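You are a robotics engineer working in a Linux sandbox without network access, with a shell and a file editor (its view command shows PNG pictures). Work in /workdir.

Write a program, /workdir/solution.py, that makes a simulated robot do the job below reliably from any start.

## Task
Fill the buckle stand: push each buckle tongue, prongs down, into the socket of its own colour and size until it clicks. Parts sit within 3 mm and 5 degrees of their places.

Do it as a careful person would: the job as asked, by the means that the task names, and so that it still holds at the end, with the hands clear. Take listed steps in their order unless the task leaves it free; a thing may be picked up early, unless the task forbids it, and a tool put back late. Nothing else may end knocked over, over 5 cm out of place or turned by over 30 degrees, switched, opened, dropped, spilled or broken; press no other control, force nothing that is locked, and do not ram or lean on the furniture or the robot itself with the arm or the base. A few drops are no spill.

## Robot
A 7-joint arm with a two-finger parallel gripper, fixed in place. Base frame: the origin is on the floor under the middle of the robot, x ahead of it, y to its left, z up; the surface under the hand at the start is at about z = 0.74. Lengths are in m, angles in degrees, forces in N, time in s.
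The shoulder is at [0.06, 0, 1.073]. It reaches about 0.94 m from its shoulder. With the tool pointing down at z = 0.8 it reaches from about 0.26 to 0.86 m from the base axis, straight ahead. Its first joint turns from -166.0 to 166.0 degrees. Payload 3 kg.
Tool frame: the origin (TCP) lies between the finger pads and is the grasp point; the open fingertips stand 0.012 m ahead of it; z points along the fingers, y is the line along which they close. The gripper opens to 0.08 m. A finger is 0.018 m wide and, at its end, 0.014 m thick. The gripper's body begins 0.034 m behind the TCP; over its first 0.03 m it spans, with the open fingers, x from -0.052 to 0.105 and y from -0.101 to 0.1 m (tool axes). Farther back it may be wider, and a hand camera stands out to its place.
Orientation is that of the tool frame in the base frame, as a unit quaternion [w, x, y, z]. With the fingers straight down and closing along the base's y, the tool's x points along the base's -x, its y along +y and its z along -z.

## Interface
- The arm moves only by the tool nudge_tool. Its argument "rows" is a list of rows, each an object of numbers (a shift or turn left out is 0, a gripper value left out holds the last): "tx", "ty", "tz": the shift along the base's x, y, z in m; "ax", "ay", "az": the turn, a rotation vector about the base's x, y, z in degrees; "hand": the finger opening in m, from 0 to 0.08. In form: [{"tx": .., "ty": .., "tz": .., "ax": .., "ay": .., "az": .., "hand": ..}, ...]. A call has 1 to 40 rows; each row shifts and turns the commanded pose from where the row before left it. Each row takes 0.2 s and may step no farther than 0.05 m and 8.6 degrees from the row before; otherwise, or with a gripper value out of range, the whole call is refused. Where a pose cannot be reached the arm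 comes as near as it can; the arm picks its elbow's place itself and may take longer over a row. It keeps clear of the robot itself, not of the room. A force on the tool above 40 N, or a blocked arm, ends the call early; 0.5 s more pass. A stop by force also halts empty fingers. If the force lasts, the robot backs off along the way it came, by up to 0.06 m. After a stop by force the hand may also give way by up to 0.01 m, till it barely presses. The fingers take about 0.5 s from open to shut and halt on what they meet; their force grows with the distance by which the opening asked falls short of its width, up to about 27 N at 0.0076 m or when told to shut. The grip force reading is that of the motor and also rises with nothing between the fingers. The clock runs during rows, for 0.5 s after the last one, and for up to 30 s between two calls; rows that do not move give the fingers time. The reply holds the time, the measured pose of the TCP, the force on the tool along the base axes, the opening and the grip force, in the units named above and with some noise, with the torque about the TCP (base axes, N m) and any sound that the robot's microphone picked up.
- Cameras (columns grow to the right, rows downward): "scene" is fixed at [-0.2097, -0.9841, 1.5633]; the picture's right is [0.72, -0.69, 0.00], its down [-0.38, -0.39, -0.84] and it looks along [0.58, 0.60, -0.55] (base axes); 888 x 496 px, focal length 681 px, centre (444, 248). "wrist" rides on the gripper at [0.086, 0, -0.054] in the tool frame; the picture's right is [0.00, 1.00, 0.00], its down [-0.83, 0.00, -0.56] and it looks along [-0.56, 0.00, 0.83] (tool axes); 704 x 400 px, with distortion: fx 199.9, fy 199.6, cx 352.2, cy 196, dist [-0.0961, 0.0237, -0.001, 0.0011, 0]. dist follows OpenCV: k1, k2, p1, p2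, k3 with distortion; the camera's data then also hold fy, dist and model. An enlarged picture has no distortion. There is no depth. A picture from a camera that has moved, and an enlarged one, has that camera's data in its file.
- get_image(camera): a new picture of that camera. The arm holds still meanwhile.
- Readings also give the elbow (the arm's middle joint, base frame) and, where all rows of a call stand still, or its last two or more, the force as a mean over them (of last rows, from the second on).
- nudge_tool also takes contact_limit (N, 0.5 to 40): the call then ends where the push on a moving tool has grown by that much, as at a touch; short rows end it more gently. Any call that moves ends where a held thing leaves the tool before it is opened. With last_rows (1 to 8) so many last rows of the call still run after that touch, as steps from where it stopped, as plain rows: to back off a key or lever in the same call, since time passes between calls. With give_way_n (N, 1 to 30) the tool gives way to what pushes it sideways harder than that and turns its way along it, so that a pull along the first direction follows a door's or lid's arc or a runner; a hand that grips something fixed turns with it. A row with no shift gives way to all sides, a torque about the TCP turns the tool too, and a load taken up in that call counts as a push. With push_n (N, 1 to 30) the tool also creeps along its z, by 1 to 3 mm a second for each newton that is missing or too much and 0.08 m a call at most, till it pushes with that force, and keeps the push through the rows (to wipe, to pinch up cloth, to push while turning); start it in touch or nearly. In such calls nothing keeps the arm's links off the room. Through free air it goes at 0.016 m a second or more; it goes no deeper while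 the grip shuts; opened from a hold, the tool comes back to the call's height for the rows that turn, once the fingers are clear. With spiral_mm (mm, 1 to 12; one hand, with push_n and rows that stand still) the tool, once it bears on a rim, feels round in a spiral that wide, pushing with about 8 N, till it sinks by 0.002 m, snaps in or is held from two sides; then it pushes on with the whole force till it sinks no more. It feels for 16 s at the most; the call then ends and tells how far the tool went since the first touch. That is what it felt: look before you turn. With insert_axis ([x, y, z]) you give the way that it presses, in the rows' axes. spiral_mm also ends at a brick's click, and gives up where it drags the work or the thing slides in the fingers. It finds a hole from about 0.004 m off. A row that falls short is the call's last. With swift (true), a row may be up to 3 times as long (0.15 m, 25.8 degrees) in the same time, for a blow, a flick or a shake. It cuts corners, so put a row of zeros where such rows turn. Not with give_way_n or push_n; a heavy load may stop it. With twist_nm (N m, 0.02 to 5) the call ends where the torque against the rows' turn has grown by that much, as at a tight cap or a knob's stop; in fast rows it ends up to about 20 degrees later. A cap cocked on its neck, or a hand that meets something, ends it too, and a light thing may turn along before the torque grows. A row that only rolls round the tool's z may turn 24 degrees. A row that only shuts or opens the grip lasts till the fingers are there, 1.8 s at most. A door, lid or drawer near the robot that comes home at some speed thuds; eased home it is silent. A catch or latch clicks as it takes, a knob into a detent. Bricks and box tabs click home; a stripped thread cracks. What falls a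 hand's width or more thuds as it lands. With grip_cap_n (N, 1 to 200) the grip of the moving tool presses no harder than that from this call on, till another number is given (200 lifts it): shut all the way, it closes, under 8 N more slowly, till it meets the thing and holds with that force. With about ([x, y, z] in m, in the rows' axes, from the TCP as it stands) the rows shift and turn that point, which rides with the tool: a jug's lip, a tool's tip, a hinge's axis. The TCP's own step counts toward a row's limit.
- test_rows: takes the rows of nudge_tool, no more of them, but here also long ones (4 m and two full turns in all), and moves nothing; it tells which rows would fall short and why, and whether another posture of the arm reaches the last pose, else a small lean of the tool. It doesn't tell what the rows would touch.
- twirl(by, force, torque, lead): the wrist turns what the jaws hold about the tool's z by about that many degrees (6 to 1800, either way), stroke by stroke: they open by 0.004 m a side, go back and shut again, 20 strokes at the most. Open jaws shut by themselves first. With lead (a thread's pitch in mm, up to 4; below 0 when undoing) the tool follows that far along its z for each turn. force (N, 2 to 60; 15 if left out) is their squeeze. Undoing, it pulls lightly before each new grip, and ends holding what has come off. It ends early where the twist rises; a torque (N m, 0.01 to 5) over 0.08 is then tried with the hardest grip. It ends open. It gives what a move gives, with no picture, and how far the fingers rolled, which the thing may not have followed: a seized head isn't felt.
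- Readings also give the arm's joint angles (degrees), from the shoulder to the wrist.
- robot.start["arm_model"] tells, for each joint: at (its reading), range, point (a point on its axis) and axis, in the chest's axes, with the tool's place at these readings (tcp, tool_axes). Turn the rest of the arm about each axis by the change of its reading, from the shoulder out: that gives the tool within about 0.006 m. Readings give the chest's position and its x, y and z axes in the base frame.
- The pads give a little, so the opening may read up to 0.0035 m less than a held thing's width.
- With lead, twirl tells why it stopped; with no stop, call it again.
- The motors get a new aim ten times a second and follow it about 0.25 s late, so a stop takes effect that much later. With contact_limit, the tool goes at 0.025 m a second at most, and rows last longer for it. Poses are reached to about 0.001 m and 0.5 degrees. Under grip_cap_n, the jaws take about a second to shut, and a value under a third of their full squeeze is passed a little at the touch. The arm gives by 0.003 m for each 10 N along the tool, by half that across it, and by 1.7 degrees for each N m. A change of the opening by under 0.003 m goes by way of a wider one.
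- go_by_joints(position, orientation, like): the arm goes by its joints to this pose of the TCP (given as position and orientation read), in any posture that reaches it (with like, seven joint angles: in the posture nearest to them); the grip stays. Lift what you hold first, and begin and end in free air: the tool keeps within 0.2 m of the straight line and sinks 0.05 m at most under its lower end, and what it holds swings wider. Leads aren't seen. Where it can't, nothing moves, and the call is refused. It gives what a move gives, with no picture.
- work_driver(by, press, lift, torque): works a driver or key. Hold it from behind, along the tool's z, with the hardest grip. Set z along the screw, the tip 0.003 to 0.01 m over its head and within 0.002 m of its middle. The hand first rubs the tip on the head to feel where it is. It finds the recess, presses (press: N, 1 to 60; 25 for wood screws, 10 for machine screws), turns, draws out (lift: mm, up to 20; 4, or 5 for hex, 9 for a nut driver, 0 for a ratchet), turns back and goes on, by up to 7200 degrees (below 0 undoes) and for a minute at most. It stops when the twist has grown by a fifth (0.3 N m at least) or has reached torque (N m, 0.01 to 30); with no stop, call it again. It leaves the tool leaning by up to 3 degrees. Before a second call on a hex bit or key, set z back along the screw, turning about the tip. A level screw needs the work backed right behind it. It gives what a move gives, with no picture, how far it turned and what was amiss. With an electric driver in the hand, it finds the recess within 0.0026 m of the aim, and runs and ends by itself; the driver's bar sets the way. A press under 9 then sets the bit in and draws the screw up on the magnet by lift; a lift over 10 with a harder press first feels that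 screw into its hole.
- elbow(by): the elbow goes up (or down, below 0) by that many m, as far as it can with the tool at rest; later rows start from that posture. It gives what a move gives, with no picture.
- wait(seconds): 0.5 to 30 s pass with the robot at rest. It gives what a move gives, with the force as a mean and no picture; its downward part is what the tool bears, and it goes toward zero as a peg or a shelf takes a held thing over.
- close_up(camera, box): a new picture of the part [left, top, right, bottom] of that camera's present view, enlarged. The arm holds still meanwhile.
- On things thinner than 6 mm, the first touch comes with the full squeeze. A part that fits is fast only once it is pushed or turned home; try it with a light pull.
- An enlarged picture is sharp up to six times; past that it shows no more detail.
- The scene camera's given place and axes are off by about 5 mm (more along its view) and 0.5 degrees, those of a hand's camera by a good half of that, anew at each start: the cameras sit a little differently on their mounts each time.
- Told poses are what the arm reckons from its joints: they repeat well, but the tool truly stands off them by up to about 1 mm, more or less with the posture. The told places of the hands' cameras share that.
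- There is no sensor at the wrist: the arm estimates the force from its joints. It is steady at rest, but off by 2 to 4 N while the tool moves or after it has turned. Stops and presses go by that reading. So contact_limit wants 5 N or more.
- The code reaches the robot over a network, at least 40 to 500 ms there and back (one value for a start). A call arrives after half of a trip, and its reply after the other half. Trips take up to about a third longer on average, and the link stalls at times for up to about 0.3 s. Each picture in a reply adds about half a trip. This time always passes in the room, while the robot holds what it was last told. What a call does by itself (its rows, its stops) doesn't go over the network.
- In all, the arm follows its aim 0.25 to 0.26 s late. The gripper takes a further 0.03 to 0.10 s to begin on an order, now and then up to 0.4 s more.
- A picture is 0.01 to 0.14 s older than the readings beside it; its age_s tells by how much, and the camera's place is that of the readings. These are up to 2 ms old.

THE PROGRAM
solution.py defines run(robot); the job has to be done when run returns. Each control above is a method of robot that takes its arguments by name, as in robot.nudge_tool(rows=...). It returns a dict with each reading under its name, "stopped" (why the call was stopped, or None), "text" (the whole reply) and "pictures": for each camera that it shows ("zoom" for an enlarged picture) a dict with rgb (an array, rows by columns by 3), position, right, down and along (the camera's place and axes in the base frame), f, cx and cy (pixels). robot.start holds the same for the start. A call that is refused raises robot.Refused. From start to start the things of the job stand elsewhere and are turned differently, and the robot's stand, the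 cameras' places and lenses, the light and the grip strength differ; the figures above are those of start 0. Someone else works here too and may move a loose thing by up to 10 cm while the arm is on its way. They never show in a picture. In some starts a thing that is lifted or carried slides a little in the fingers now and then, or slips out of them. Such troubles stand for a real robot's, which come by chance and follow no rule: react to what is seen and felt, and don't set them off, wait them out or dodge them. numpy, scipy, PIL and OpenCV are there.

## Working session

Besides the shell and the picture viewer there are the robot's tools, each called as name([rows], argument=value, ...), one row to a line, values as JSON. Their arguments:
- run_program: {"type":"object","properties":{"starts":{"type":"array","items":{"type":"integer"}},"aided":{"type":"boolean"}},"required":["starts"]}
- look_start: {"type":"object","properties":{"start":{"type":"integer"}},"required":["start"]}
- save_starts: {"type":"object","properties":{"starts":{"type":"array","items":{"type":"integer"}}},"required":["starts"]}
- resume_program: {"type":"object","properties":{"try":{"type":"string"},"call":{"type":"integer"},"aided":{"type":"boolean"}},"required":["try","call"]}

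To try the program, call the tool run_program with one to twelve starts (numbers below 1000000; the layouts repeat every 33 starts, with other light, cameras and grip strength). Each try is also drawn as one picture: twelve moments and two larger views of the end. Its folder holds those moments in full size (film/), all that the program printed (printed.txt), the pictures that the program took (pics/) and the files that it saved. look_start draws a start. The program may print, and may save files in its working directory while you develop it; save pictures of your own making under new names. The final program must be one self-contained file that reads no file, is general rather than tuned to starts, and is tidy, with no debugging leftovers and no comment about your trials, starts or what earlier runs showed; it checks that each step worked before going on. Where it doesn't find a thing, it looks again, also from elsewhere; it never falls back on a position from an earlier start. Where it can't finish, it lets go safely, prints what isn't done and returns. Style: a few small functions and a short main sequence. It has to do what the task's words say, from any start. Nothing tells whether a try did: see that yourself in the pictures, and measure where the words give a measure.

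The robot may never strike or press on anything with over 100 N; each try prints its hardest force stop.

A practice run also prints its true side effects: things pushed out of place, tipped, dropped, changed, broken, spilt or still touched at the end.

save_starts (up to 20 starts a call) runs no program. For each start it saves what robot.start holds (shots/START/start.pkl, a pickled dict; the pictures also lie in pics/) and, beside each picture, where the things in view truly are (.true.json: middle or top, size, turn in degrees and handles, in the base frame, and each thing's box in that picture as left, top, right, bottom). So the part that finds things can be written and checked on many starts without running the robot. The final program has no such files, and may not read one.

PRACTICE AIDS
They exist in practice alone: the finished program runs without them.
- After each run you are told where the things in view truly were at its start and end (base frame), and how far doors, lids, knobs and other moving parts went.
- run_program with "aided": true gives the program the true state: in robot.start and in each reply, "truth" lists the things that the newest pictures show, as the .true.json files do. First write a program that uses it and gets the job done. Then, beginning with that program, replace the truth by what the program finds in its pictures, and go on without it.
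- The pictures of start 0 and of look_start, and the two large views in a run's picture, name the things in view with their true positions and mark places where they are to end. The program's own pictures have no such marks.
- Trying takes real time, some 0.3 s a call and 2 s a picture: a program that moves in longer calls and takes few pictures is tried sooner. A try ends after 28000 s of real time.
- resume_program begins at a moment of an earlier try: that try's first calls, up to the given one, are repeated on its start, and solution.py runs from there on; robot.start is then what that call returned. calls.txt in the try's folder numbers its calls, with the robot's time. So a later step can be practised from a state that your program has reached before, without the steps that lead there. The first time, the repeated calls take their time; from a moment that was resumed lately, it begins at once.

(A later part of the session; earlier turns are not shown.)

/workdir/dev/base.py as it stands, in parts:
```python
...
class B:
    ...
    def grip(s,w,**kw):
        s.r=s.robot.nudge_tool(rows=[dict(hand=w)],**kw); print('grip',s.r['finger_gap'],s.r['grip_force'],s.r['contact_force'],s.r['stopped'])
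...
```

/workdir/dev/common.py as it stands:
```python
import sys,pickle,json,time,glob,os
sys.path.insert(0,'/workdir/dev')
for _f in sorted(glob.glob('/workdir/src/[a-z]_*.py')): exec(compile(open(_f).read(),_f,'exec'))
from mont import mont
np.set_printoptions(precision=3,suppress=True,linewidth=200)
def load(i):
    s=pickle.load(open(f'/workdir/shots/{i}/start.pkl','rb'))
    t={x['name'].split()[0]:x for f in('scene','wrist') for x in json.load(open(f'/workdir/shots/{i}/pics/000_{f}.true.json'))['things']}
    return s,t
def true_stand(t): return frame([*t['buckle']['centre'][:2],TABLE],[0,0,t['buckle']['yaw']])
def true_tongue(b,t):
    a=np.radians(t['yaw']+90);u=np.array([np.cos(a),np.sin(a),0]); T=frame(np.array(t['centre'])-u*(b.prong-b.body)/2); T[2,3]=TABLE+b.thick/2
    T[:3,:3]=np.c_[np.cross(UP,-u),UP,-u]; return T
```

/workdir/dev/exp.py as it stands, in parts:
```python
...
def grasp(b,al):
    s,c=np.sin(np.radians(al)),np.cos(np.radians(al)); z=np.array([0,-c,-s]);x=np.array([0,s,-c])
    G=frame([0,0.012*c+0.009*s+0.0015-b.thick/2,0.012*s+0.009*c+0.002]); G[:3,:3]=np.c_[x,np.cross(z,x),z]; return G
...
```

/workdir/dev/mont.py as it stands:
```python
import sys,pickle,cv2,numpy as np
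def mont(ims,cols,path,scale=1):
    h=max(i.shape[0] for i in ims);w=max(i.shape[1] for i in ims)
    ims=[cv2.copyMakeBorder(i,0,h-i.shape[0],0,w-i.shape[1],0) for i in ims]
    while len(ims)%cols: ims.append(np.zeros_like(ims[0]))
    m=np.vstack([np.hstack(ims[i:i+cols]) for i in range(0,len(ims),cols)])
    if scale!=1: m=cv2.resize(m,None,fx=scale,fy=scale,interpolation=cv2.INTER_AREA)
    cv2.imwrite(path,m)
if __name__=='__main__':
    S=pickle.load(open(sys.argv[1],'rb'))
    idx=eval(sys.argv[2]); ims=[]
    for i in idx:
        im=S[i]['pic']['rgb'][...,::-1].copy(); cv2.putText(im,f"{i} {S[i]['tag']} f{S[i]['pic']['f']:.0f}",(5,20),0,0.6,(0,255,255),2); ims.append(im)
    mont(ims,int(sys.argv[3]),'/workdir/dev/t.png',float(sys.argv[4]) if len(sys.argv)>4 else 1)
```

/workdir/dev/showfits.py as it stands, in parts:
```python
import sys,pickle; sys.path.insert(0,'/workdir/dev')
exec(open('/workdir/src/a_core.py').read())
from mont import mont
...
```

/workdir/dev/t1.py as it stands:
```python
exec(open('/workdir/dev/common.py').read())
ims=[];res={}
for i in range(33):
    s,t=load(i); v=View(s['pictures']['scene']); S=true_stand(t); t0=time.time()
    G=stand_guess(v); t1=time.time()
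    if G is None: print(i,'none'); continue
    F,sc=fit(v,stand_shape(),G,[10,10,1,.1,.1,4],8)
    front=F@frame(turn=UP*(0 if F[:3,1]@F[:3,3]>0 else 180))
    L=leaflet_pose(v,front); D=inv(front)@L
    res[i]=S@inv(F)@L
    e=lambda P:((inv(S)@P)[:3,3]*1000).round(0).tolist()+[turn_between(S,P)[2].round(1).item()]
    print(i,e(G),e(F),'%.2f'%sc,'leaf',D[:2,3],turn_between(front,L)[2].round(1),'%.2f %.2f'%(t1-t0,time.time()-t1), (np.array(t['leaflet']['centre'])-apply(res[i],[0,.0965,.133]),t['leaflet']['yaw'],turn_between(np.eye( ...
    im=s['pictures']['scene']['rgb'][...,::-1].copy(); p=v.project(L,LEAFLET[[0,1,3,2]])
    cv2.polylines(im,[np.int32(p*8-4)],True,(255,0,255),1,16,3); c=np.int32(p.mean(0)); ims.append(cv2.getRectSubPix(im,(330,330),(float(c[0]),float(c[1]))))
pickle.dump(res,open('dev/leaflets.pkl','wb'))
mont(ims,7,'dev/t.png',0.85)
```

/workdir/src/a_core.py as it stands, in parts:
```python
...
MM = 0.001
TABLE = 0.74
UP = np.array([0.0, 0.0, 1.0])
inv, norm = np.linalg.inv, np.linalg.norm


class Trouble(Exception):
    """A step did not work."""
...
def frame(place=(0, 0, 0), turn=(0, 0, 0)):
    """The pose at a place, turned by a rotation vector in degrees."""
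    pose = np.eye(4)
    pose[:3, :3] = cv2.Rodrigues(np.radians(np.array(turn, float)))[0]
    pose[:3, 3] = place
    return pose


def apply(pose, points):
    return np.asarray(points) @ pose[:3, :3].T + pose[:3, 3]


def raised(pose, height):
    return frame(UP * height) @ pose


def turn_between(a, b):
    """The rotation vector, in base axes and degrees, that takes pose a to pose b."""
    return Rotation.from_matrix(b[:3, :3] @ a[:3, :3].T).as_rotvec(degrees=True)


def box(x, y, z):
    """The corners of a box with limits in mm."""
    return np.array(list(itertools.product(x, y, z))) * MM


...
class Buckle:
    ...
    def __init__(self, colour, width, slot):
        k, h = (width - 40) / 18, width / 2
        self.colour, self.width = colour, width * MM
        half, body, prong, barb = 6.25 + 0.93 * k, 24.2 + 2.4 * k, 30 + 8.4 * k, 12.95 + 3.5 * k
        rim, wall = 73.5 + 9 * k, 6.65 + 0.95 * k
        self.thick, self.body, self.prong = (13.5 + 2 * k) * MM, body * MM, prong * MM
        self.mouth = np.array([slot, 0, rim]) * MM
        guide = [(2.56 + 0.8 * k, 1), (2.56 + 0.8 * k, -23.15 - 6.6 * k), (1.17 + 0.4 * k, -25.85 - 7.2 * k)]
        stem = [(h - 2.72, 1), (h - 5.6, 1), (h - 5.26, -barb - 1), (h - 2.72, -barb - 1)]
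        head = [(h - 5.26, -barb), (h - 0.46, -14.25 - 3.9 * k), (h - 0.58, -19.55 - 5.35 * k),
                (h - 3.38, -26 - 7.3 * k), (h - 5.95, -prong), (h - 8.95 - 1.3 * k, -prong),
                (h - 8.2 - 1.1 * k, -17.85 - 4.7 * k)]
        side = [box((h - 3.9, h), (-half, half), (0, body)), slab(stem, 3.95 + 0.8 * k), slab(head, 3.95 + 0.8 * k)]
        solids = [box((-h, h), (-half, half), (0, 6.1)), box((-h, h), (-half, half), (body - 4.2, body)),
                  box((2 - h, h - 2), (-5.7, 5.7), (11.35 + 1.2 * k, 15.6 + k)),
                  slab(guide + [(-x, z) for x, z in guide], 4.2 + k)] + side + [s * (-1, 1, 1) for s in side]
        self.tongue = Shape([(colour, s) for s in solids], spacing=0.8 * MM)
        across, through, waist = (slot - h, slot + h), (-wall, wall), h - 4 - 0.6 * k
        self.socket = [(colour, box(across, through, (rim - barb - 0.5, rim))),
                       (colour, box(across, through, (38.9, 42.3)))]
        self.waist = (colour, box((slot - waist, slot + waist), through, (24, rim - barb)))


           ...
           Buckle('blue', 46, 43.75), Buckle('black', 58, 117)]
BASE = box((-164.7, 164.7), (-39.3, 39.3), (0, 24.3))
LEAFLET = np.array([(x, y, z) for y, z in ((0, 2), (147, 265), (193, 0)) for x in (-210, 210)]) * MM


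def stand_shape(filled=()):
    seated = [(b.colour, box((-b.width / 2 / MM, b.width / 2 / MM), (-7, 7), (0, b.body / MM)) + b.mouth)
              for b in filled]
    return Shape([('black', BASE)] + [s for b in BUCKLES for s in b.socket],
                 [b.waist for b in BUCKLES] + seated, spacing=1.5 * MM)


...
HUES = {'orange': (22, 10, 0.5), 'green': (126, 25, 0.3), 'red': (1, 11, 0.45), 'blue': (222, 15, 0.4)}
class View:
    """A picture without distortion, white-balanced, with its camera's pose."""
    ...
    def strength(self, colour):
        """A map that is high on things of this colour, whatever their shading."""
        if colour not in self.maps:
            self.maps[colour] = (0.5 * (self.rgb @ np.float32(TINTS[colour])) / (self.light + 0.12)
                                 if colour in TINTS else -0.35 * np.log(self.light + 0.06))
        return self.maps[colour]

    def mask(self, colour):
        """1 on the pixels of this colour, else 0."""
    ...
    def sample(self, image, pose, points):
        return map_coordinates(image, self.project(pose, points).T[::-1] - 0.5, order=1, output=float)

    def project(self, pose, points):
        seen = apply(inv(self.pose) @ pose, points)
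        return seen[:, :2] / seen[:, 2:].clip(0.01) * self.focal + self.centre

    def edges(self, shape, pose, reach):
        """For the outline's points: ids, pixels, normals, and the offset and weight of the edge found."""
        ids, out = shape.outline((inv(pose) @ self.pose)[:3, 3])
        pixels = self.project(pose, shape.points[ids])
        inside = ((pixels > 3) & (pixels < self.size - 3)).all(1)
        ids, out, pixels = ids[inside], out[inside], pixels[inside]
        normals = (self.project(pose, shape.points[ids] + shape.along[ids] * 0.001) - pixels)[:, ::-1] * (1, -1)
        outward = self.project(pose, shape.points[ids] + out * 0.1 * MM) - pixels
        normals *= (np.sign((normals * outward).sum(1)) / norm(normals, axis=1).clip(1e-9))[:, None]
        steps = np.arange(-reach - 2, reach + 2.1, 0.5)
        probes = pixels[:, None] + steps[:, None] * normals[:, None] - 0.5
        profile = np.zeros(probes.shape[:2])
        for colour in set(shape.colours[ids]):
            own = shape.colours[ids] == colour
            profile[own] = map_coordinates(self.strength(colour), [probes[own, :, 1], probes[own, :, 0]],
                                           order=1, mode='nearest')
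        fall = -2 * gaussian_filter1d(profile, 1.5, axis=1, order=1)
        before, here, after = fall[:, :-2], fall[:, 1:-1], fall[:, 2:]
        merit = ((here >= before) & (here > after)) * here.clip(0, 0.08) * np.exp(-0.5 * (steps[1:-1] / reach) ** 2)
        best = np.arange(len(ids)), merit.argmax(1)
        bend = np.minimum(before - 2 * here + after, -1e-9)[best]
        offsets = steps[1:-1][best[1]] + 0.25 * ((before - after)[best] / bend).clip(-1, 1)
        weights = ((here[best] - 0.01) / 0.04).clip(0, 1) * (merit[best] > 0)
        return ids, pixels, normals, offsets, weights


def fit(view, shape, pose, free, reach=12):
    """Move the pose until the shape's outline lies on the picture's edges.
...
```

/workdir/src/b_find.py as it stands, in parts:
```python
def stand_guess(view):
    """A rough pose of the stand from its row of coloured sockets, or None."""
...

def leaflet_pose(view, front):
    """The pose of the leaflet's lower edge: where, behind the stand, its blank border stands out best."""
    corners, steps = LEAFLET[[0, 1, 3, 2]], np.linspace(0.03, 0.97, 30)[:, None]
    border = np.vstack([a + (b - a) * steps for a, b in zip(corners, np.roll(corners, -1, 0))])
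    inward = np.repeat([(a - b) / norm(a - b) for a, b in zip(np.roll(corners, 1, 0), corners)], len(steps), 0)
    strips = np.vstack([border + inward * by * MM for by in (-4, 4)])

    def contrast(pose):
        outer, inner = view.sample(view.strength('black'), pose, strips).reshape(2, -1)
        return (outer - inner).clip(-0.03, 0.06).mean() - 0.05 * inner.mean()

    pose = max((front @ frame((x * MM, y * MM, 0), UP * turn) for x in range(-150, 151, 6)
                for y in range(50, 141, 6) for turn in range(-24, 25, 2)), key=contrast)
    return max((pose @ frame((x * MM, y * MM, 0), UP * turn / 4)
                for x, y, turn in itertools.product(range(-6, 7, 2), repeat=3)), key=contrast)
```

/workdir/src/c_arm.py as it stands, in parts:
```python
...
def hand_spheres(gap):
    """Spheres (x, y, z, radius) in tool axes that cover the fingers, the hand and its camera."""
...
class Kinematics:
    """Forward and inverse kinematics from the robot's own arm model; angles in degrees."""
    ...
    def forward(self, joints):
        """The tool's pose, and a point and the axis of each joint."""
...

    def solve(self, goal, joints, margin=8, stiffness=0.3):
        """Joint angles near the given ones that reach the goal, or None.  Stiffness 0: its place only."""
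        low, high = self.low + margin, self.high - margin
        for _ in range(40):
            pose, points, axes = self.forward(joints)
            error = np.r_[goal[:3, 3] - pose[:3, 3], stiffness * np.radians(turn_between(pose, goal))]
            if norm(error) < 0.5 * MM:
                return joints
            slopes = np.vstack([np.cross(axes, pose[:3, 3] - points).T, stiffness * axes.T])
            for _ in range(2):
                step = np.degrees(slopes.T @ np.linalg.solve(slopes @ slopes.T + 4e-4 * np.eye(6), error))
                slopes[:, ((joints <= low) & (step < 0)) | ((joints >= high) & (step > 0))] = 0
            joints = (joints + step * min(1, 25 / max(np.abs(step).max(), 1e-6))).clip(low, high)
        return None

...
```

View /workdir/dev/t.png

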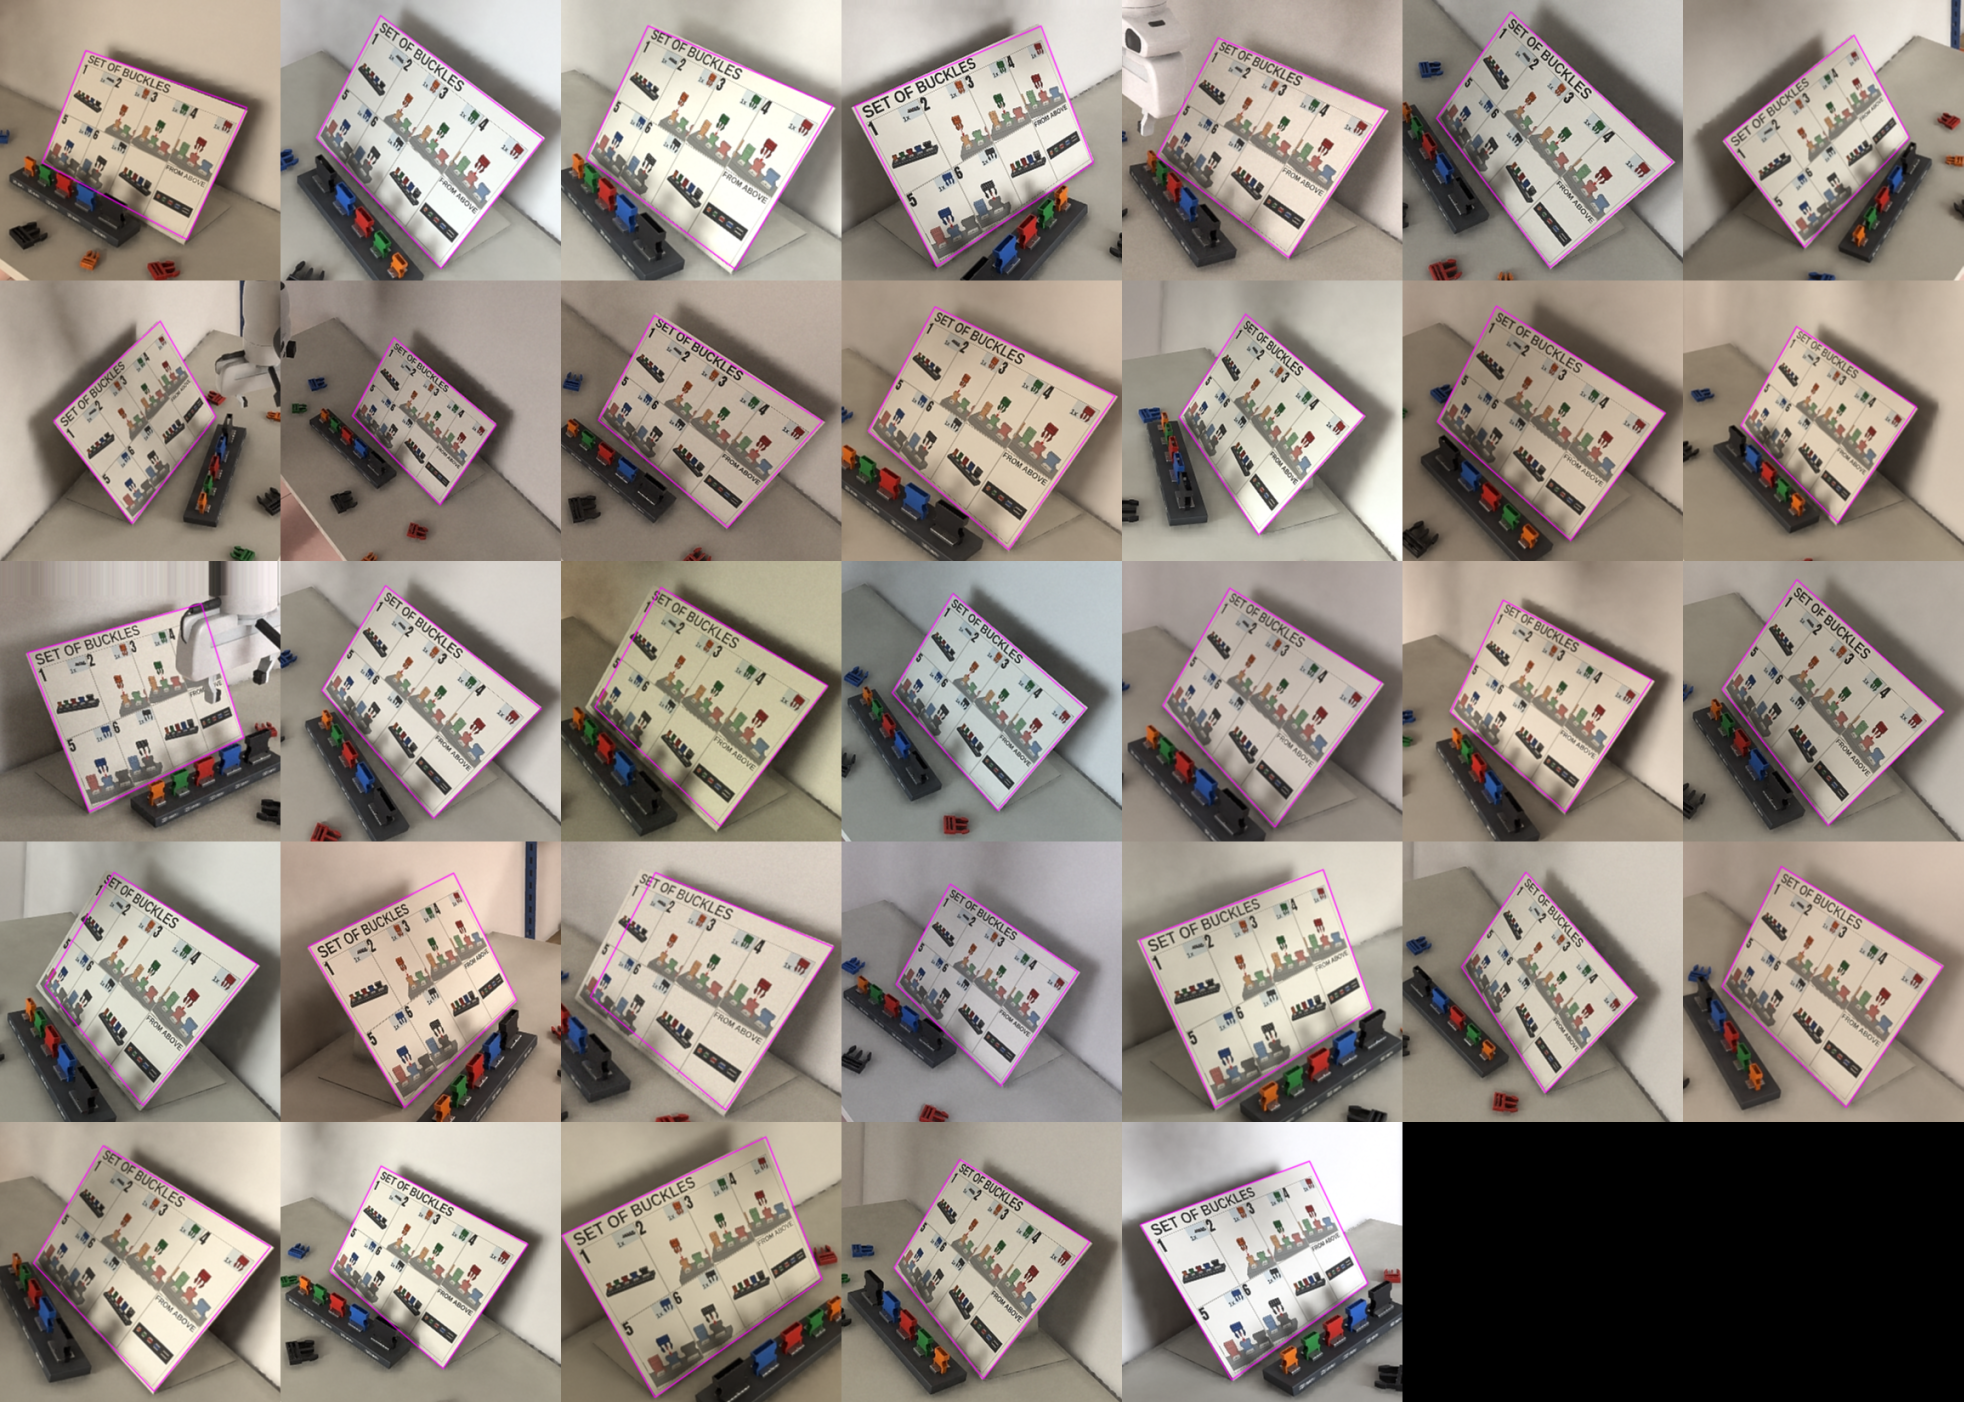

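```bash
cd /workdir; cat > dev/t2.py <<'EOF'
exec(open('/workdir/dev/common.py').read())
res=pickle.load(open('dev/leaflets.pkl','rb'))
X,Y=np.meshgrid(np.arange(-230,230,.5),np.arange(320,-20,-.5))
sl=np.array([0,147,263])/np.hypot(147,263)
P=(X[...,None]*[1,0,0]+Y[...,None]*sl+[0,0,2]).reshape(-1,3)*MM
acc=[]
for i in [2,4,7,14,25,1]:
    s,t=load(i); v=View(s['pictures']['scene']); S=true_stand(t)
    F,sc=fit(v,stand_shape(),stand_guess(v),[10,10,1,.1,.1,4],8)
    l=t.get('leaflet',dict(centre=[0.757,0.529,0.873],yaw=-47))
    L=F@inv(S)@frame([*l['centre'][:2],TABLE],UP*l['yaw'])@frame([0,-.0965,0])
    px=v.project(L,P).reshape(*X.shape,2).astype('f4')-.5
    acc.append(cv2.remap(v.rgb.astype('f4'),px,None,1))
m=np.median(acc,0)
mont([(a[...,::-1]*300).clip(0,255).astype('u1') for a in acc[:5]+[m]],3,'dev/t.png',.7)
v.rgb=m
for c in HUES:
    n,_,st,ce=cv2.connectedComponentsWithStats(v.mask(c))
    for a,b in zip(st[1:],ce[1:]):
        if a[4]>150: print(c,a[4]/4,(X[0,0]+b[0]/2).round(),(Y[0,0]-b[1]/2).round())
EOF
python dev/t2.py
```

```text
orange 67.75 -15.0 265.0
orange 118.25 -50.0 212.0
orange 53.5 -109.0 -18.0
green 72.5 86.0 265.0
green 114.25 50.0 212.0
red 38.0 186.0 266.0
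red 116.0 151.0 212.0
red 40.5 45.0 81.0
red 76.0 -102.0 -16.0
red 48.25 -139.0 -19.0
blue 107.0 -116.0 133.0
blue 186.25 -152.0 79.0
blue 70.25 62.0 79.0
```

View /workdir/dev/t.png

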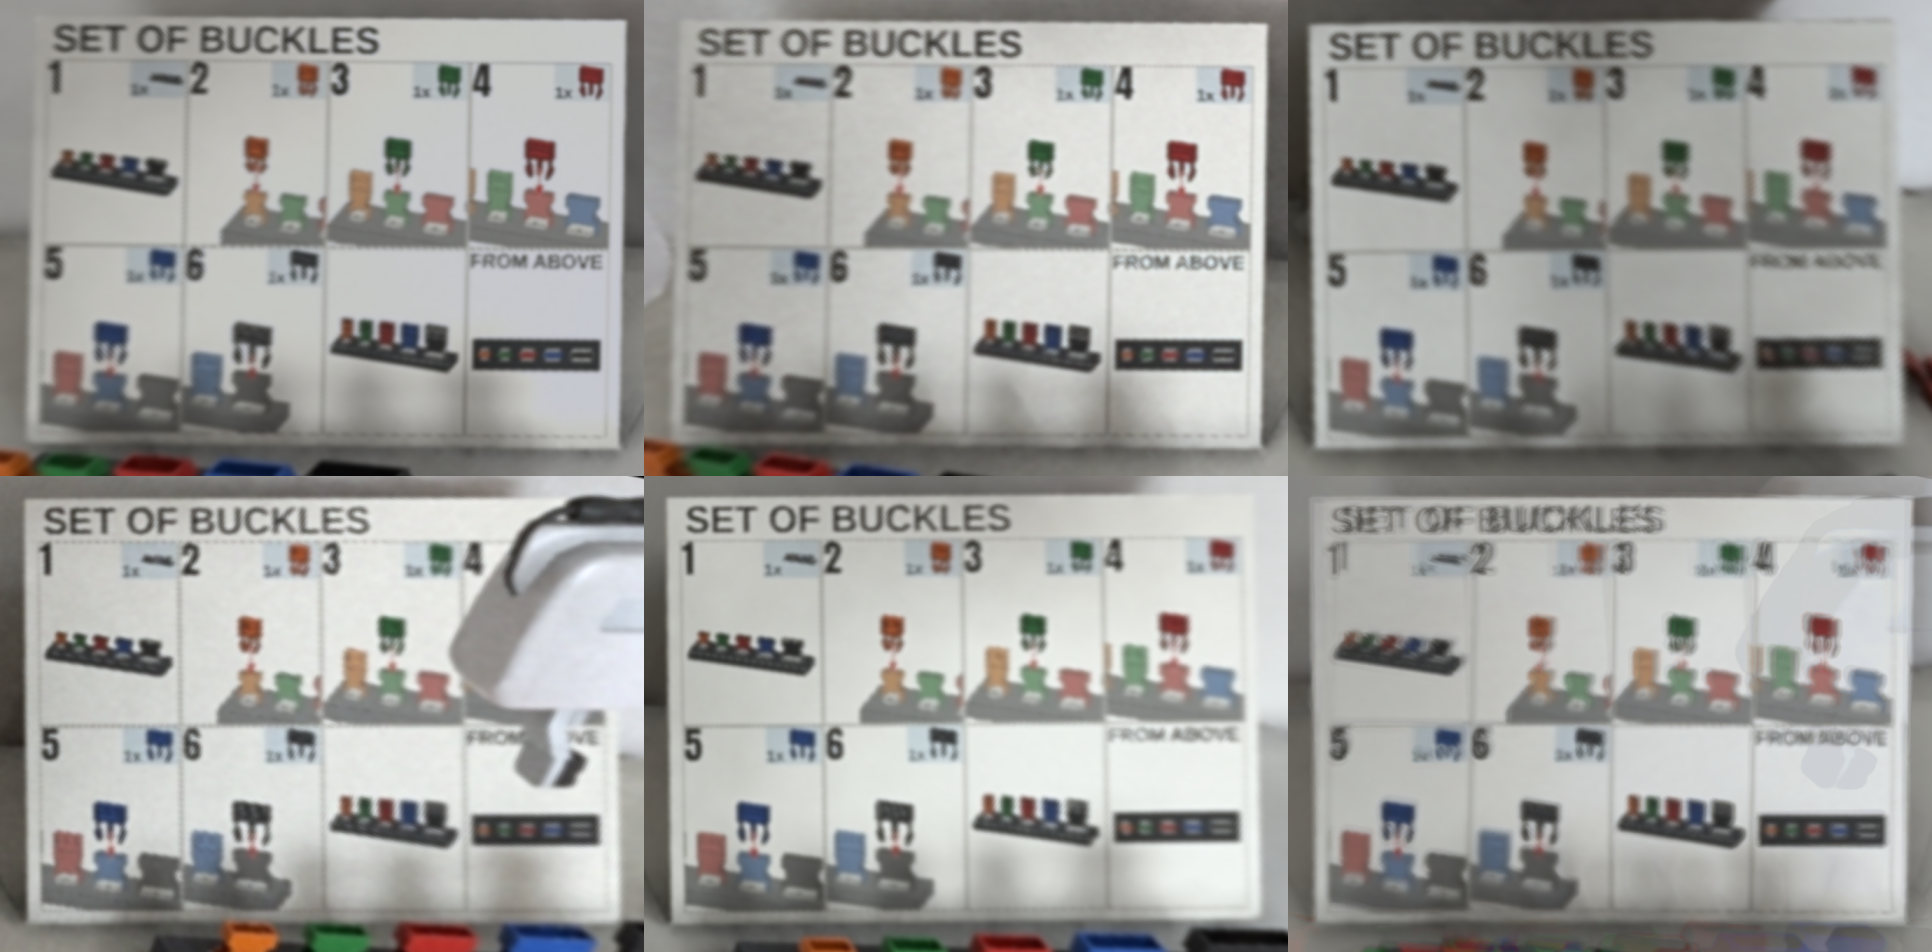

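```bash
cd /workdir; python - <<'EOF'
s=open('src/b_find.py').read()
i=s.index('def leaflet_pose')
s=s[:i]+'''def leaflet_guess(view, front):
    """The pose of the leaflet's lower edge behind the stand, from its printed tongues, or None."""
    poses = np.array([front @ frame((x * MM, y * MM, 0), UP * turn) for x in range(-160, 161, 4)
                      for y in range(40, 161, 4) for turn in range(-25, 26)])
    matches = []
    for colour, across, up in ICONS:
        places = poses[:, :3] @ (across * MM, up * 0.488 * MM, (2 + up * 0.873) * MM, 1)
        matches.append(view.sample(cv2.GaussianBlur(view.strength(colour), (0, 0), 1.5), np.eye(4), places))
    scores = np.mean(np.sqrt(np.clip(matches, 0, 0.3)), axis=0)
    return poses[scores.argmax()] if scores.max() > 0.25 else None
'''
open('src/b_find.py','w').write(s)
s=open('/workdir/src/a_core.py').read()
s=s.replace('''for x in (-210, 210)]) * MM
''','''for x in (-210, 210)]) * MM
ICONS = [('orange', -50.5, 212), ('green', 50.5, 212), ('red', 151.5, 212), ('blue', -151.5, 79),
         ('orange', -15, 265), ('green', 86, 265), ('red', 187, 265), ('blue', -116, 133)]
''')
open('/workdir/src/a_core.py','w').write(s)
EOF
sed -i 's/leaflet_pose/leaflet_guess/' dev/t1.py; sed -i 's/    return poses\[scores.argmax()\] if/    print(scores.max().round(2),end=" "); return poses[scores.argmax()] if/' src/b_find.py; python dev/t1.py | sed 's/\[.*\] \[.*\] \(0\.[0-9]* leaf\)/\1/';  sed -i 's/print(scores.max().round(2),end=" "); //' src/b_find.py
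```

```text
0.47 0 0.88 leaf [0.048 0.072] 0.0 0.13 2.44 
0.49 1 0.94 leaf [-0.048  0.076] 3.0 0.07 2.28 
0.48 2 0.98 leaf [0.004 0.084] 6.0 0.07 2.45 (array([ 0.002,  0.004, -0.   ]), -134.0, np.float64(-134.0))
0.49 3 0.91 leaf [0.112 0.072] -10.0 0.08 2.19 
0.48 4 0.97 leaf [-0.004  0.092] 11.0 0.07 2.69 (array([-0.001,  0.003, -0.   ]), -88.0, np.float64(-88.0))
0.49 5 0.97 leaf [0.096 0.084] 3.0 0.08 2.22 
0.45 6 0.89 leaf [0.016 0.084] -7.0 0.07 2.15 
0.42 7 0.87 leaf [0.008 0.104] -12.0 0.07 2.27 (array([ 0.004, -0.   ,  0.   ]), -45.0, np.float64(-44.0))
0.43 8 0.86 leaf [0.112 0.076] -3.0 0.07 2.15 
0.48 9 0.89 leaf [0.08  0.084] -4.0 0.07 2.17 
0.49 10 0.96 leaf [-0.008  0.104] -9.0 0.07 2.50 
0.47 11 0.79 leaf [0.008 0.092] 10.0 0.08 2.23 
0.47 12 0.91 leaf [-0.04   0.076] 2.0 0.06 2.11 
0.44 13 0.92 leaf [-0.016  0.076] -2.0 0.07 2.08 
0.36 14 0.87 leaf [-0.028  0.088] 5.0 0.07 2.05 (array([-0.001, -0.002, -0.   ]), -88.0, np.float64(-88.0))
0.48 15 0.90 leaf [-0.048  0.076] 7.0 0.06 2.04 
0.47 16 0.82 leaf [0.008 0.084] 5.0 0.06 2.04 
0.48 17 0.88 leaf [0.064 0.104] 6.0 0.07 2.02 
0.47 18 0.92 leaf [-0.056  0.096] -6.0 0.06 2.05 
0.46 19 0.90 leaf [-0.076  0.088] 11.0 0.06 2.32 
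0.48 20 0.91 leaf [-0.004  0.068] 1.0 0.08 2.11 
0.47 21 0.82 leaf [-0.056  0.088] 5.0 0.07 2.11 
0.46 22 0.81 leaf [0.092 0.076] -2.0 0.07 2.09 
0.44 23 0.85 leaf [0.076 0.128] 10.0 0.07 2.08 
0.46 24 0.96 leaf [0.092 0.072] -9.0 0.07 2.04 
0.49 25 0.91 leaf [0.02  0.084] 3.0 0.07 2.09 (array([-0.004,  0.001,  0.   ]), -86.0, np.float64(-85.0))
0.46 26 0.92 leaf [0.076 0.092] -13.0 0.07 2.11 
0.47 27 0.75 leaf [0.028 0.104] 10.0 0.07 2.09 
0.48 28 0.95 leaf [0.028 0.092] 9.0 0.07 2.11 
0.48 29 0.90 leaf [0.04  0.084] -12.0 0.07 2.08 
0.49 30 0.89 leaf [0.004 0.104] 2.0 0.07 2.40 
0.48 31 0.94 leaf [-0.028  0.1  ] -8.0 0.07 2.18 
0.47 32 0.89 leaf [0.004 0.1  ] 6.0 0.07 2.13 
```

View /workdir/dev/t.png

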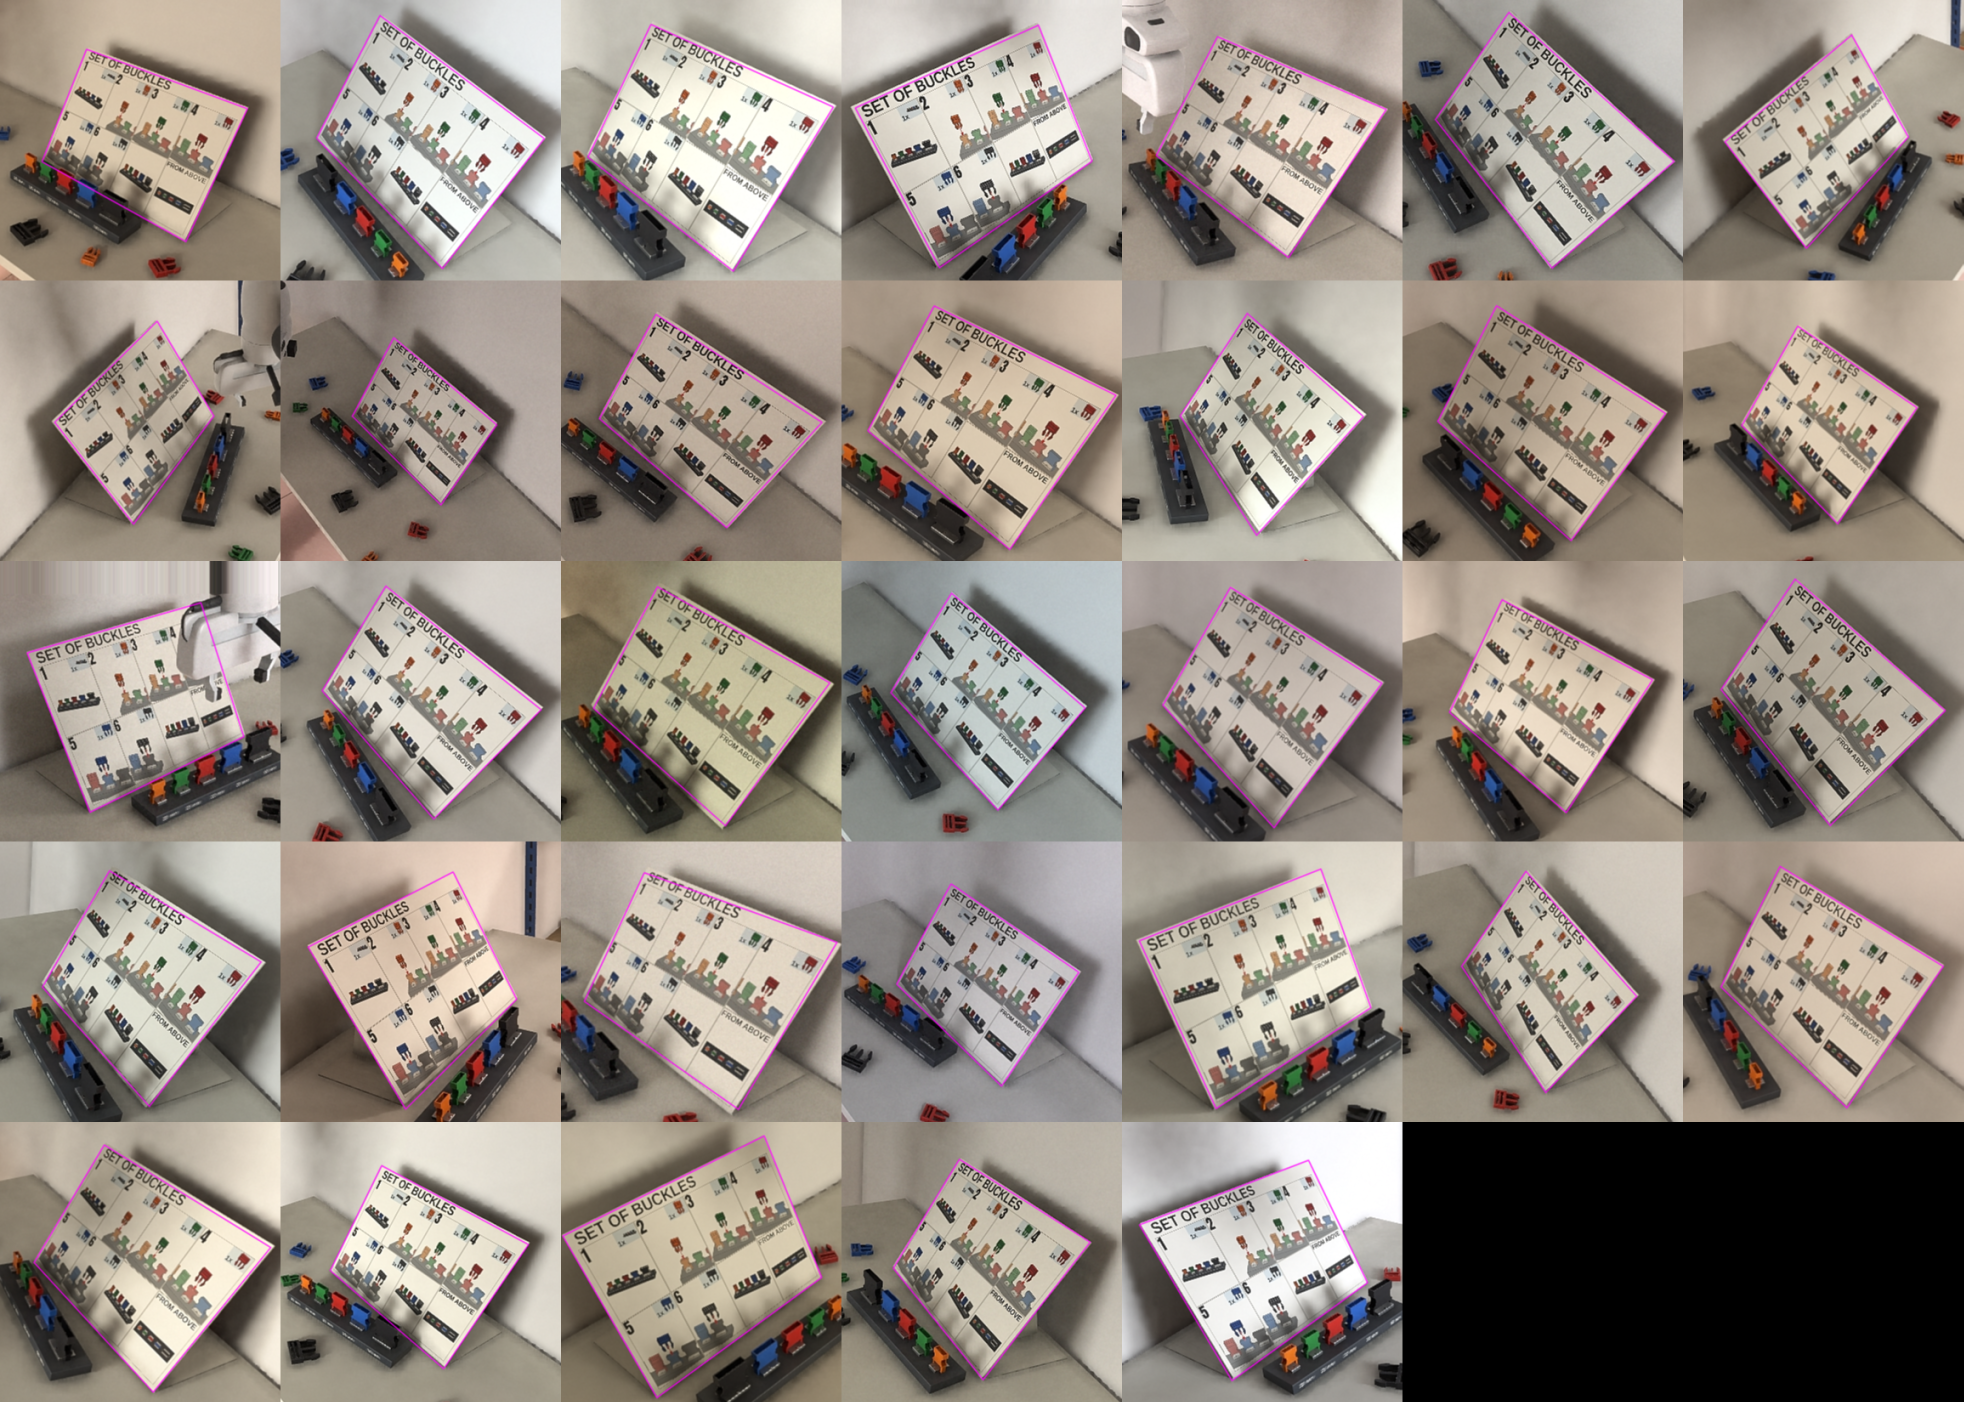

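```bash
cd /workdir; cat >> src/b_find.py <<'EOF'


def resting(buckle, rotation, place):
    """The tongue's pose with this rotation, on the table, its middle over the place."""
    pose = frame((*place[:2], 0)) @ rotation @ frame(-buckle.middle)
    return raised(pose, TABLE - apply(pose, buckle.tongue.corners)[:, 2].min())


def tongue_guess(view, buckle, place):
    """The pose of a tongue that rests near the place, and the share of its outline that is matched."""
    cell, eye, shape = 1.25 * MM, view.pose[:3, 3], buckle.tongue
    grid = place + np.array([(x, y, 0) for y in range(-60, 60) for x in range(-60, 60)]) * cell
    plan = np.float32(view.sample(view.strength(buckle.colour), np.eye(4), grid).reshape(120, 120))
    guesses = []
    for rest, turn in itertools.product(RESTS, range(0, 360, 10)):
        pose, shadow = resting(buckle, frame(turn=UP * turn) @ rest, place), np.zeros((80, 80), 'f4')
        for _, corners in shape.solids:
            rays = apply(pose, corners) - eye
            cells = (eye + rays * (place[2] - eye[2]) / rays[:, 2:] - place)[:, :2] / cell + 40
            cv2.fillConvexPoly(shadow, cv2.convexHull(np.int32(cells.round())), 1)
        _, likeness, _, (x, y) = cv2.minMaxLoc(cv2.matchTemplate(plan, shadow, cv2.TM_CCOEFF_NORMED))
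        guesses.append((likeness, frame(((x - 20) * cell, (y - 20) * cell, 0)) @ pose))
    fits = []
    for likeness, pose in sorted(guesses, key=lambda guess: -guess[0])[:5]:
        upright = np.abs(pose[2, :3])
        pose, score = fit(view, shape, pose, np.r_[4 - 2.5 * upright, 0.3 + 6 * upright], view.pixels(place, 4 * MM))
        fits.append((score + likeness, pose, score))
    return max(fits, key=lambda one: one[0])[1:]


def camera_offset(sightings):
    """How the camera sits off its given pose, and the stand's pose, from (camera, stand) pose pairs."""
    first = sightings[0][1]
    level = frame((*first[:2, 3], TABLE), UP * np.degrees(np.arctan2(first[1, 0], first[0, 0])))

    def poses(x):
        return frame(x[:3] * 3 * MM, x[3:6] * 0.3), level @ frame((x[6] * MM, x[7] * MM, 0), UP * x[8])

    def errors(x):
        offset, stand = poses(x)
        misses = [inv(stand) @ camera @ offset @ inv(camera) @ seen for camera, seen in sightings]
        return np.concatenate([x[:6]] + [np.r_[miss[:3, 3] / (0.5 * MM), turn_between(np.eye(4), miss) / (0.6, 0.2, 0.2)]
                                         for miss in misses])

    return poses(least_squares(errors, np.zeros(9), loss='soft_l1').x)


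EOF
python - <<'EOF'
s=open('/workdir/src/a_core.py').read()
s=s.replace('''        self.mouth = np.array([slot, 0, rim]) * MM
''','''        self.mouth, self.middle = np.array([slot, 0, rim]) * MM, UP * (body - prong) / 2 * MM
''')
s=s.replace('''BASE = box(''','''RESTS = [frame(turn=turn) for turn in ((90, 0, 0), (0, 90, 0), (0, 0, 0), (180, 0, 0))]
BASE = box(''')
s=s.replace('''order=1, output=float)
''','''order=1, mode='nearest')

    def pixels(self, place, length):
        """How many pixels a length at this place takes up."""
        return max(3, length * self.focal / norm(place - self.pose[:3, 3]))
''')
open('/workdir/src/a_core.py','w').write(s)
EOF
cat > src/d_plan.py <<'EOF'
# ---------------------------------------------------------------- planning

class Room:
    """Where things are, and how far the arm is from them."""

    def __init__(self, stand, leaflet):
        self.stand, self.leaflet, self.loose, self.filled, self.places = stand, leaflet, {}, [], []

    def fixtures(self):
        return [(self.stand, BASE), (self.stand, box((-150, 150), (-12, 12), (0, 110))), (self.leaflet, LEAFLET)]

    def clearance(self, skip=None):
        """A function that gives the least distance of spheres from the table and all that is on it."""
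        wall = box((-2000, 2000), (195, 500), (-700, 1500))
        solids = self.fixtures() + [(self.leaflet, wall), (raised(np.eye(4), TABLE), box((-2e3, 2e3), (-2e3, 2e3), (-99, -6)))]
        solids += [(pose, b.tongue.corners) for b, pose in self.loose.items() if b is not skip]
        around = np.array([d for d in itertools.product((-1, 0, 1), repeat=3) if any(d)] + [(0, -263, 147)])
        around = around / norm(around, axis=1)[:, None]
        normals = np.array([around @ pose[:3, :3].T for pose, _ in solids])
        extents = np.array([(apply(*solid) @ n.T).max(0) for solid, n in zip(solids, normals)])
        return lambda spheres: ((normals @ spheres[:, :3].T - extents[..., None]).max(1) - spheres[:, 3]).min()

    def exposure(self, places):
        """How far places lie beyond the known table top, or too near the stand or leaflet to put a thing down."""
        known = np.vstack([apply(*solid) for solid in self.fixtures()] + self.places)[:, :2]
        outlines = [known] + [apply(*solid)[:, :2] for solid in self.fixtures()]
        beyond = [(np.c_[places[:, :2], np.ones(len(places))] @ ConvexHull(outline).equations.T).max(1)
                  for outline in outlines]
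        return np.max([beyond[0] - 0.015, 0.05 - np.min(beyond[1:], axis=0), np.zeros(len(places))], axis=0)

    def seat(self, buckle, held):
        """The tongue's pose in its socket, turned so that the hand that holds it is on the robot's side."""
        seat = self.stand @ frame(buckle.mouth)
        outward = (seat @ inv(held))[:2, 2] @ self.leaflet[:2, 1] > 0
        return seat if outward else seat @ frame(turn=UP * 180)


def placed(pose, spheres):
    return np.c_[apply(pose, spheres[:, :3]), spheres[:, 3]]


def suits_socket(held):
    """Whether a tongue with this pose in the hand can be put in with the hand leaning and its camera below."""
    lean = np.degrees(np.arctan2(-held[2, 2], -held[0, 2]))
    return abs(held[1, 0]) > 0.95 and 27 < lean < 60


def grasps(buckle, pose):
    """Tool poses that grip a resting tongue across or along, each with the size between the fingers."""
    ways = [(0, UP * buckle.body / 2, buckle.width), (2, buckle.middle, buckle.body + buckle.prong)]
    for (axis, centre, size), lean, side in itertools.product(ways, (45, 38, 32, 0, 20, -20, 50), (1, -1)):
        closing = side * pose[:3, axis] * (1, 1, 0)
        if norm(closing) > 0.9:
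            tool = frame()
            tool[:3, :3] = np.c_[np.cross(closing, -UP), closing, -UP] / (norm(closing), norm(closing), 1)
            tool = tool @ frame(turn=(0, -lean, 0))
            tool[:3, 3] = apply(pose, centre) - 0.008 * tool[:3, 2]
            tips = apply(tool, box((-9, 9), (0,), (12,)))[:, 2].min()
            yield raised(tool, max(0, TABLE + 1.5 * MM - tips)), size


def approaches(model, clearance, tool, gap, margin=0.006):
    """The postures above a tool pose from which the hand can come straight down to it."""
    hand, above = hand_spheres(gap), raised(tool, LIFT)
    if min(clearance(placed(raised(tool, height), hand)) for height in (0, LIFT / 2, LIFT)) < margin:
        return []
    found = [model.solve(above, joints) for joints in model.postures(tool)
             if clearance(model.spheres(joints, hand)) >= margin]
    return [joints for joints in found if joints is not None]


def lay_downs(model, room, buckle, held, size):
    """Tool poses, with postures above them, that lay the held tongue flat where it can be gripped for its socket."""
    clearance = room.clearance(skip=buckle)
    spots = apply(room.leaflet, box(range(-420, 421, 30), range(-280, -99, 20), (0,)))
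    others = np.array([apply(pose, b.middle) for b, pose in room.loose.items() if b is not buckle] + [(9, 9, 9)])
    spots = spots[(room.exposure(spots) == 0) & (norm(spots[:, None] - others, axis=2).min(1) > 0.085)]
    here, heading = room.loose[buckle][:3, 3], turn_between(np.eye(4), room.leaflet)[2]
    spots = sorted(spots, key=lambda spot: 0.3 * norm(spot - here) + abs(norm(spot[:2]) - 0.62))
    for spot, turn in itertools.product(spots, (0, 30, -30, 60, -60, 90, -90)):
        flat = resting(buckle, frame(turn=UP * (heading + turn)) @ RESTS[0], spot)
        tool = min((flat @ frame(turn=UP * flip) @ inv(held) for flip in (0, 180)), key=lambda tool: tool[2, 2])
        regrips = (regrip for regrip, _ in grasps(buckle, flat) if suits_socket(inv(regrip) @ flat))
        regrip = next(regrips)
        if clearance(placed(regrip, hand_spheres(buckle.width + PLAY))) > 0.006:
            postures = approaches(model, clearance, tool, size + PLAY)
            if postures and approaches(model, clearance, regrip, buckle.width + PLAY):
                yield tool, postures


def picks(model, room, buckle):
    """Ways to pick the tongue up as (tool pose, size, postures); first those that need no second grip."""
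    pose, clearance = room.loose[buckle], room.clearance(skip=buckle)
    for tool, size in sorted(grasps(buckle, pose), key=lambda grasp: not suits_socket(inv(grasp[0]) @ pose)):
        postures = approaches(model, clearance, tool, min(size + PLAY, 0.08))
        if postures:
            yield tool, size, postures


def route(model, room, start, goals, hand, carried=None):
    """The postures on the best clear way from the start to one of the goals.  It is low and over open table."""
    clearance, ways = room.clearance(skip=carried), []
    for goal in sorted(goals, key=lambda goal: np.abs(goal - start).sum()):
        ends = np.array([model.forward(joints)[0][:3, 3] for joints in (start, goal)])
        first, last = (clearance(model.spheres(joints, hand)) - 0.002 for joints in (start, goal))
        count = int(max(4, np.abs(goal - start).max() / 30, norm(ends[1] - ends[0]) / 0.15))
        for up, back in itertools.product((0, 0.04, 0.08, 0.14, 0.22), (0, 0.05, 0.1, 0.16)):
            detour = UP * up - room.leaflet[:3, 1] * back
            shares = np.linspace(0, 1, count + 1 if up or back else count // 2 + 1)
            stops = [(ends[0] + (ends[1] - ends[0]) * t + detour, start + (goal - start) * t) for t in shares]
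            cost = up + 0.3 * back + np.abs(goal - start).sum() / 1500
            if carried:
                cost += 10 * room.exposure(np.array([place for place, _ in stops])).mean()
            ways.append((cost, stops if up or back else stops[1:-1], goal, first, last))
    for _, stops, goal, first, last in sorted(ways, key=lambda way: way[0]):
        path = [start] + [model.solve(frame(place), joints, stiffness=0) for place, joints in stops] + [goal]
        if all(joints is not None for joints in path):
            samples = np.vstack([np.linspace(a, b, 7)[1:] for a, b in zip(path, path[1:])])
            gone = np.arange(1, len(samples) + 1) * 0.002
            needed = np.minimum(0.02, np.minimum(first + gone, last + gone[::-1] - 0.002))
            if all(clearance(model.spheres(joints, hand)) >= need for joints, need in zip(samples, needed)):
                return path[1:]
    raise Trouble('there is no clear way')


EOF
python - <<'EOF'
s=open('/workdir/src/c_arm.py').read()
s=s.replace('''    def solve(self''','''    def spheres(self, joints, hand):
        """Spheres (x, y, z, radius) that cover the hand, the wrist and the forearm."""
        pose, points, _ = self.forward(joints)
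        forearm = np.linspace(points[3], points[5], 6)
        return np.vstack([placed(pose, hand), np.c_[forearm, (0.08, 0.075, 0.075, 0.09, 0.1, 0.085)]])

    def solve(self''')
open('/workdir/src/c_arm.py','w').write(s)
s=open('/workdir/src/a_core.py').read()
s=s.replace('''TABLE = 0.74
''','''TABLE = 0.74
LIFT = 0.05
PLAY = 0.018
''')
open('/workdir/src/a_core.py','w').write(s)
EOF
python - <<'EOF'
exec(open('/workdir/dev/common.py').read())
s,t=load(1); k=Kinematics(s); P,pts,ax=k.forward(np.array(s['joint angles'])); print(P); print(pts); print(ax); print(apply(inv(P),pts)); print(k.low,k.high); print(s['arm_model'].keys()); print(s.keys())
EOF
```

```text
[[-1.     0.002 -0.002  0.352]
 [ 0.002  1.     0.002  0.435]
 [ 0.002  0.002 -1.     1.039]
 [ 0.     0.     0.     1.   ]]
[[ 0.06   0.     1.073]
 [ 0.06   0.     1.073]
 [ 0.054 -0.009  1.388]
 [ 0.1    0.059  1.391]
 [ 0.303  0.362  1.246]
 [ 0.303  0.362  1.246]
 [ 0.352  0.435  1.139]]
[[ 0.     0.     1.   ]
 [-0.829  0.559  0.   ]
 [-0.019 -0.029  0.999]
 [-0.83   0.558 -0.   ]
 [ 0.463  0.689 -0.558]
 [-0.829  0.559  0.003]
 [-0.002  0.002 -1.   ]]
[[ 0.291 -0.436 -0.034]
 [ 0.291 -0.436 -0.034]
 [ 0.298 -0.444 -0.35 ]
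 [ 0.252 -0.376 -0.353]
 [ 0.049 -0.073 -0.207]
 [ 0.049 -0.073 -0.207]
 [ 0.     0.    -0.1  ]]
[-164.  -99. -164.    6. -164.  -33. -209.] [164.  99. 164. 174. 164. 179. 119.]
dict_keys(['at', 'range', 'point', 'axis', 'slides', 'tcp', 'tool_axes'])
dict_keys(['stopped', 'text', 'clock', 'position', 'orientation', 'contact_force', 'torque', 'finger_gap', 'grip_force', 'joint angles', 'elbow', 'chest position', 'chest axes', 'pictures', 'arm_model'])
```

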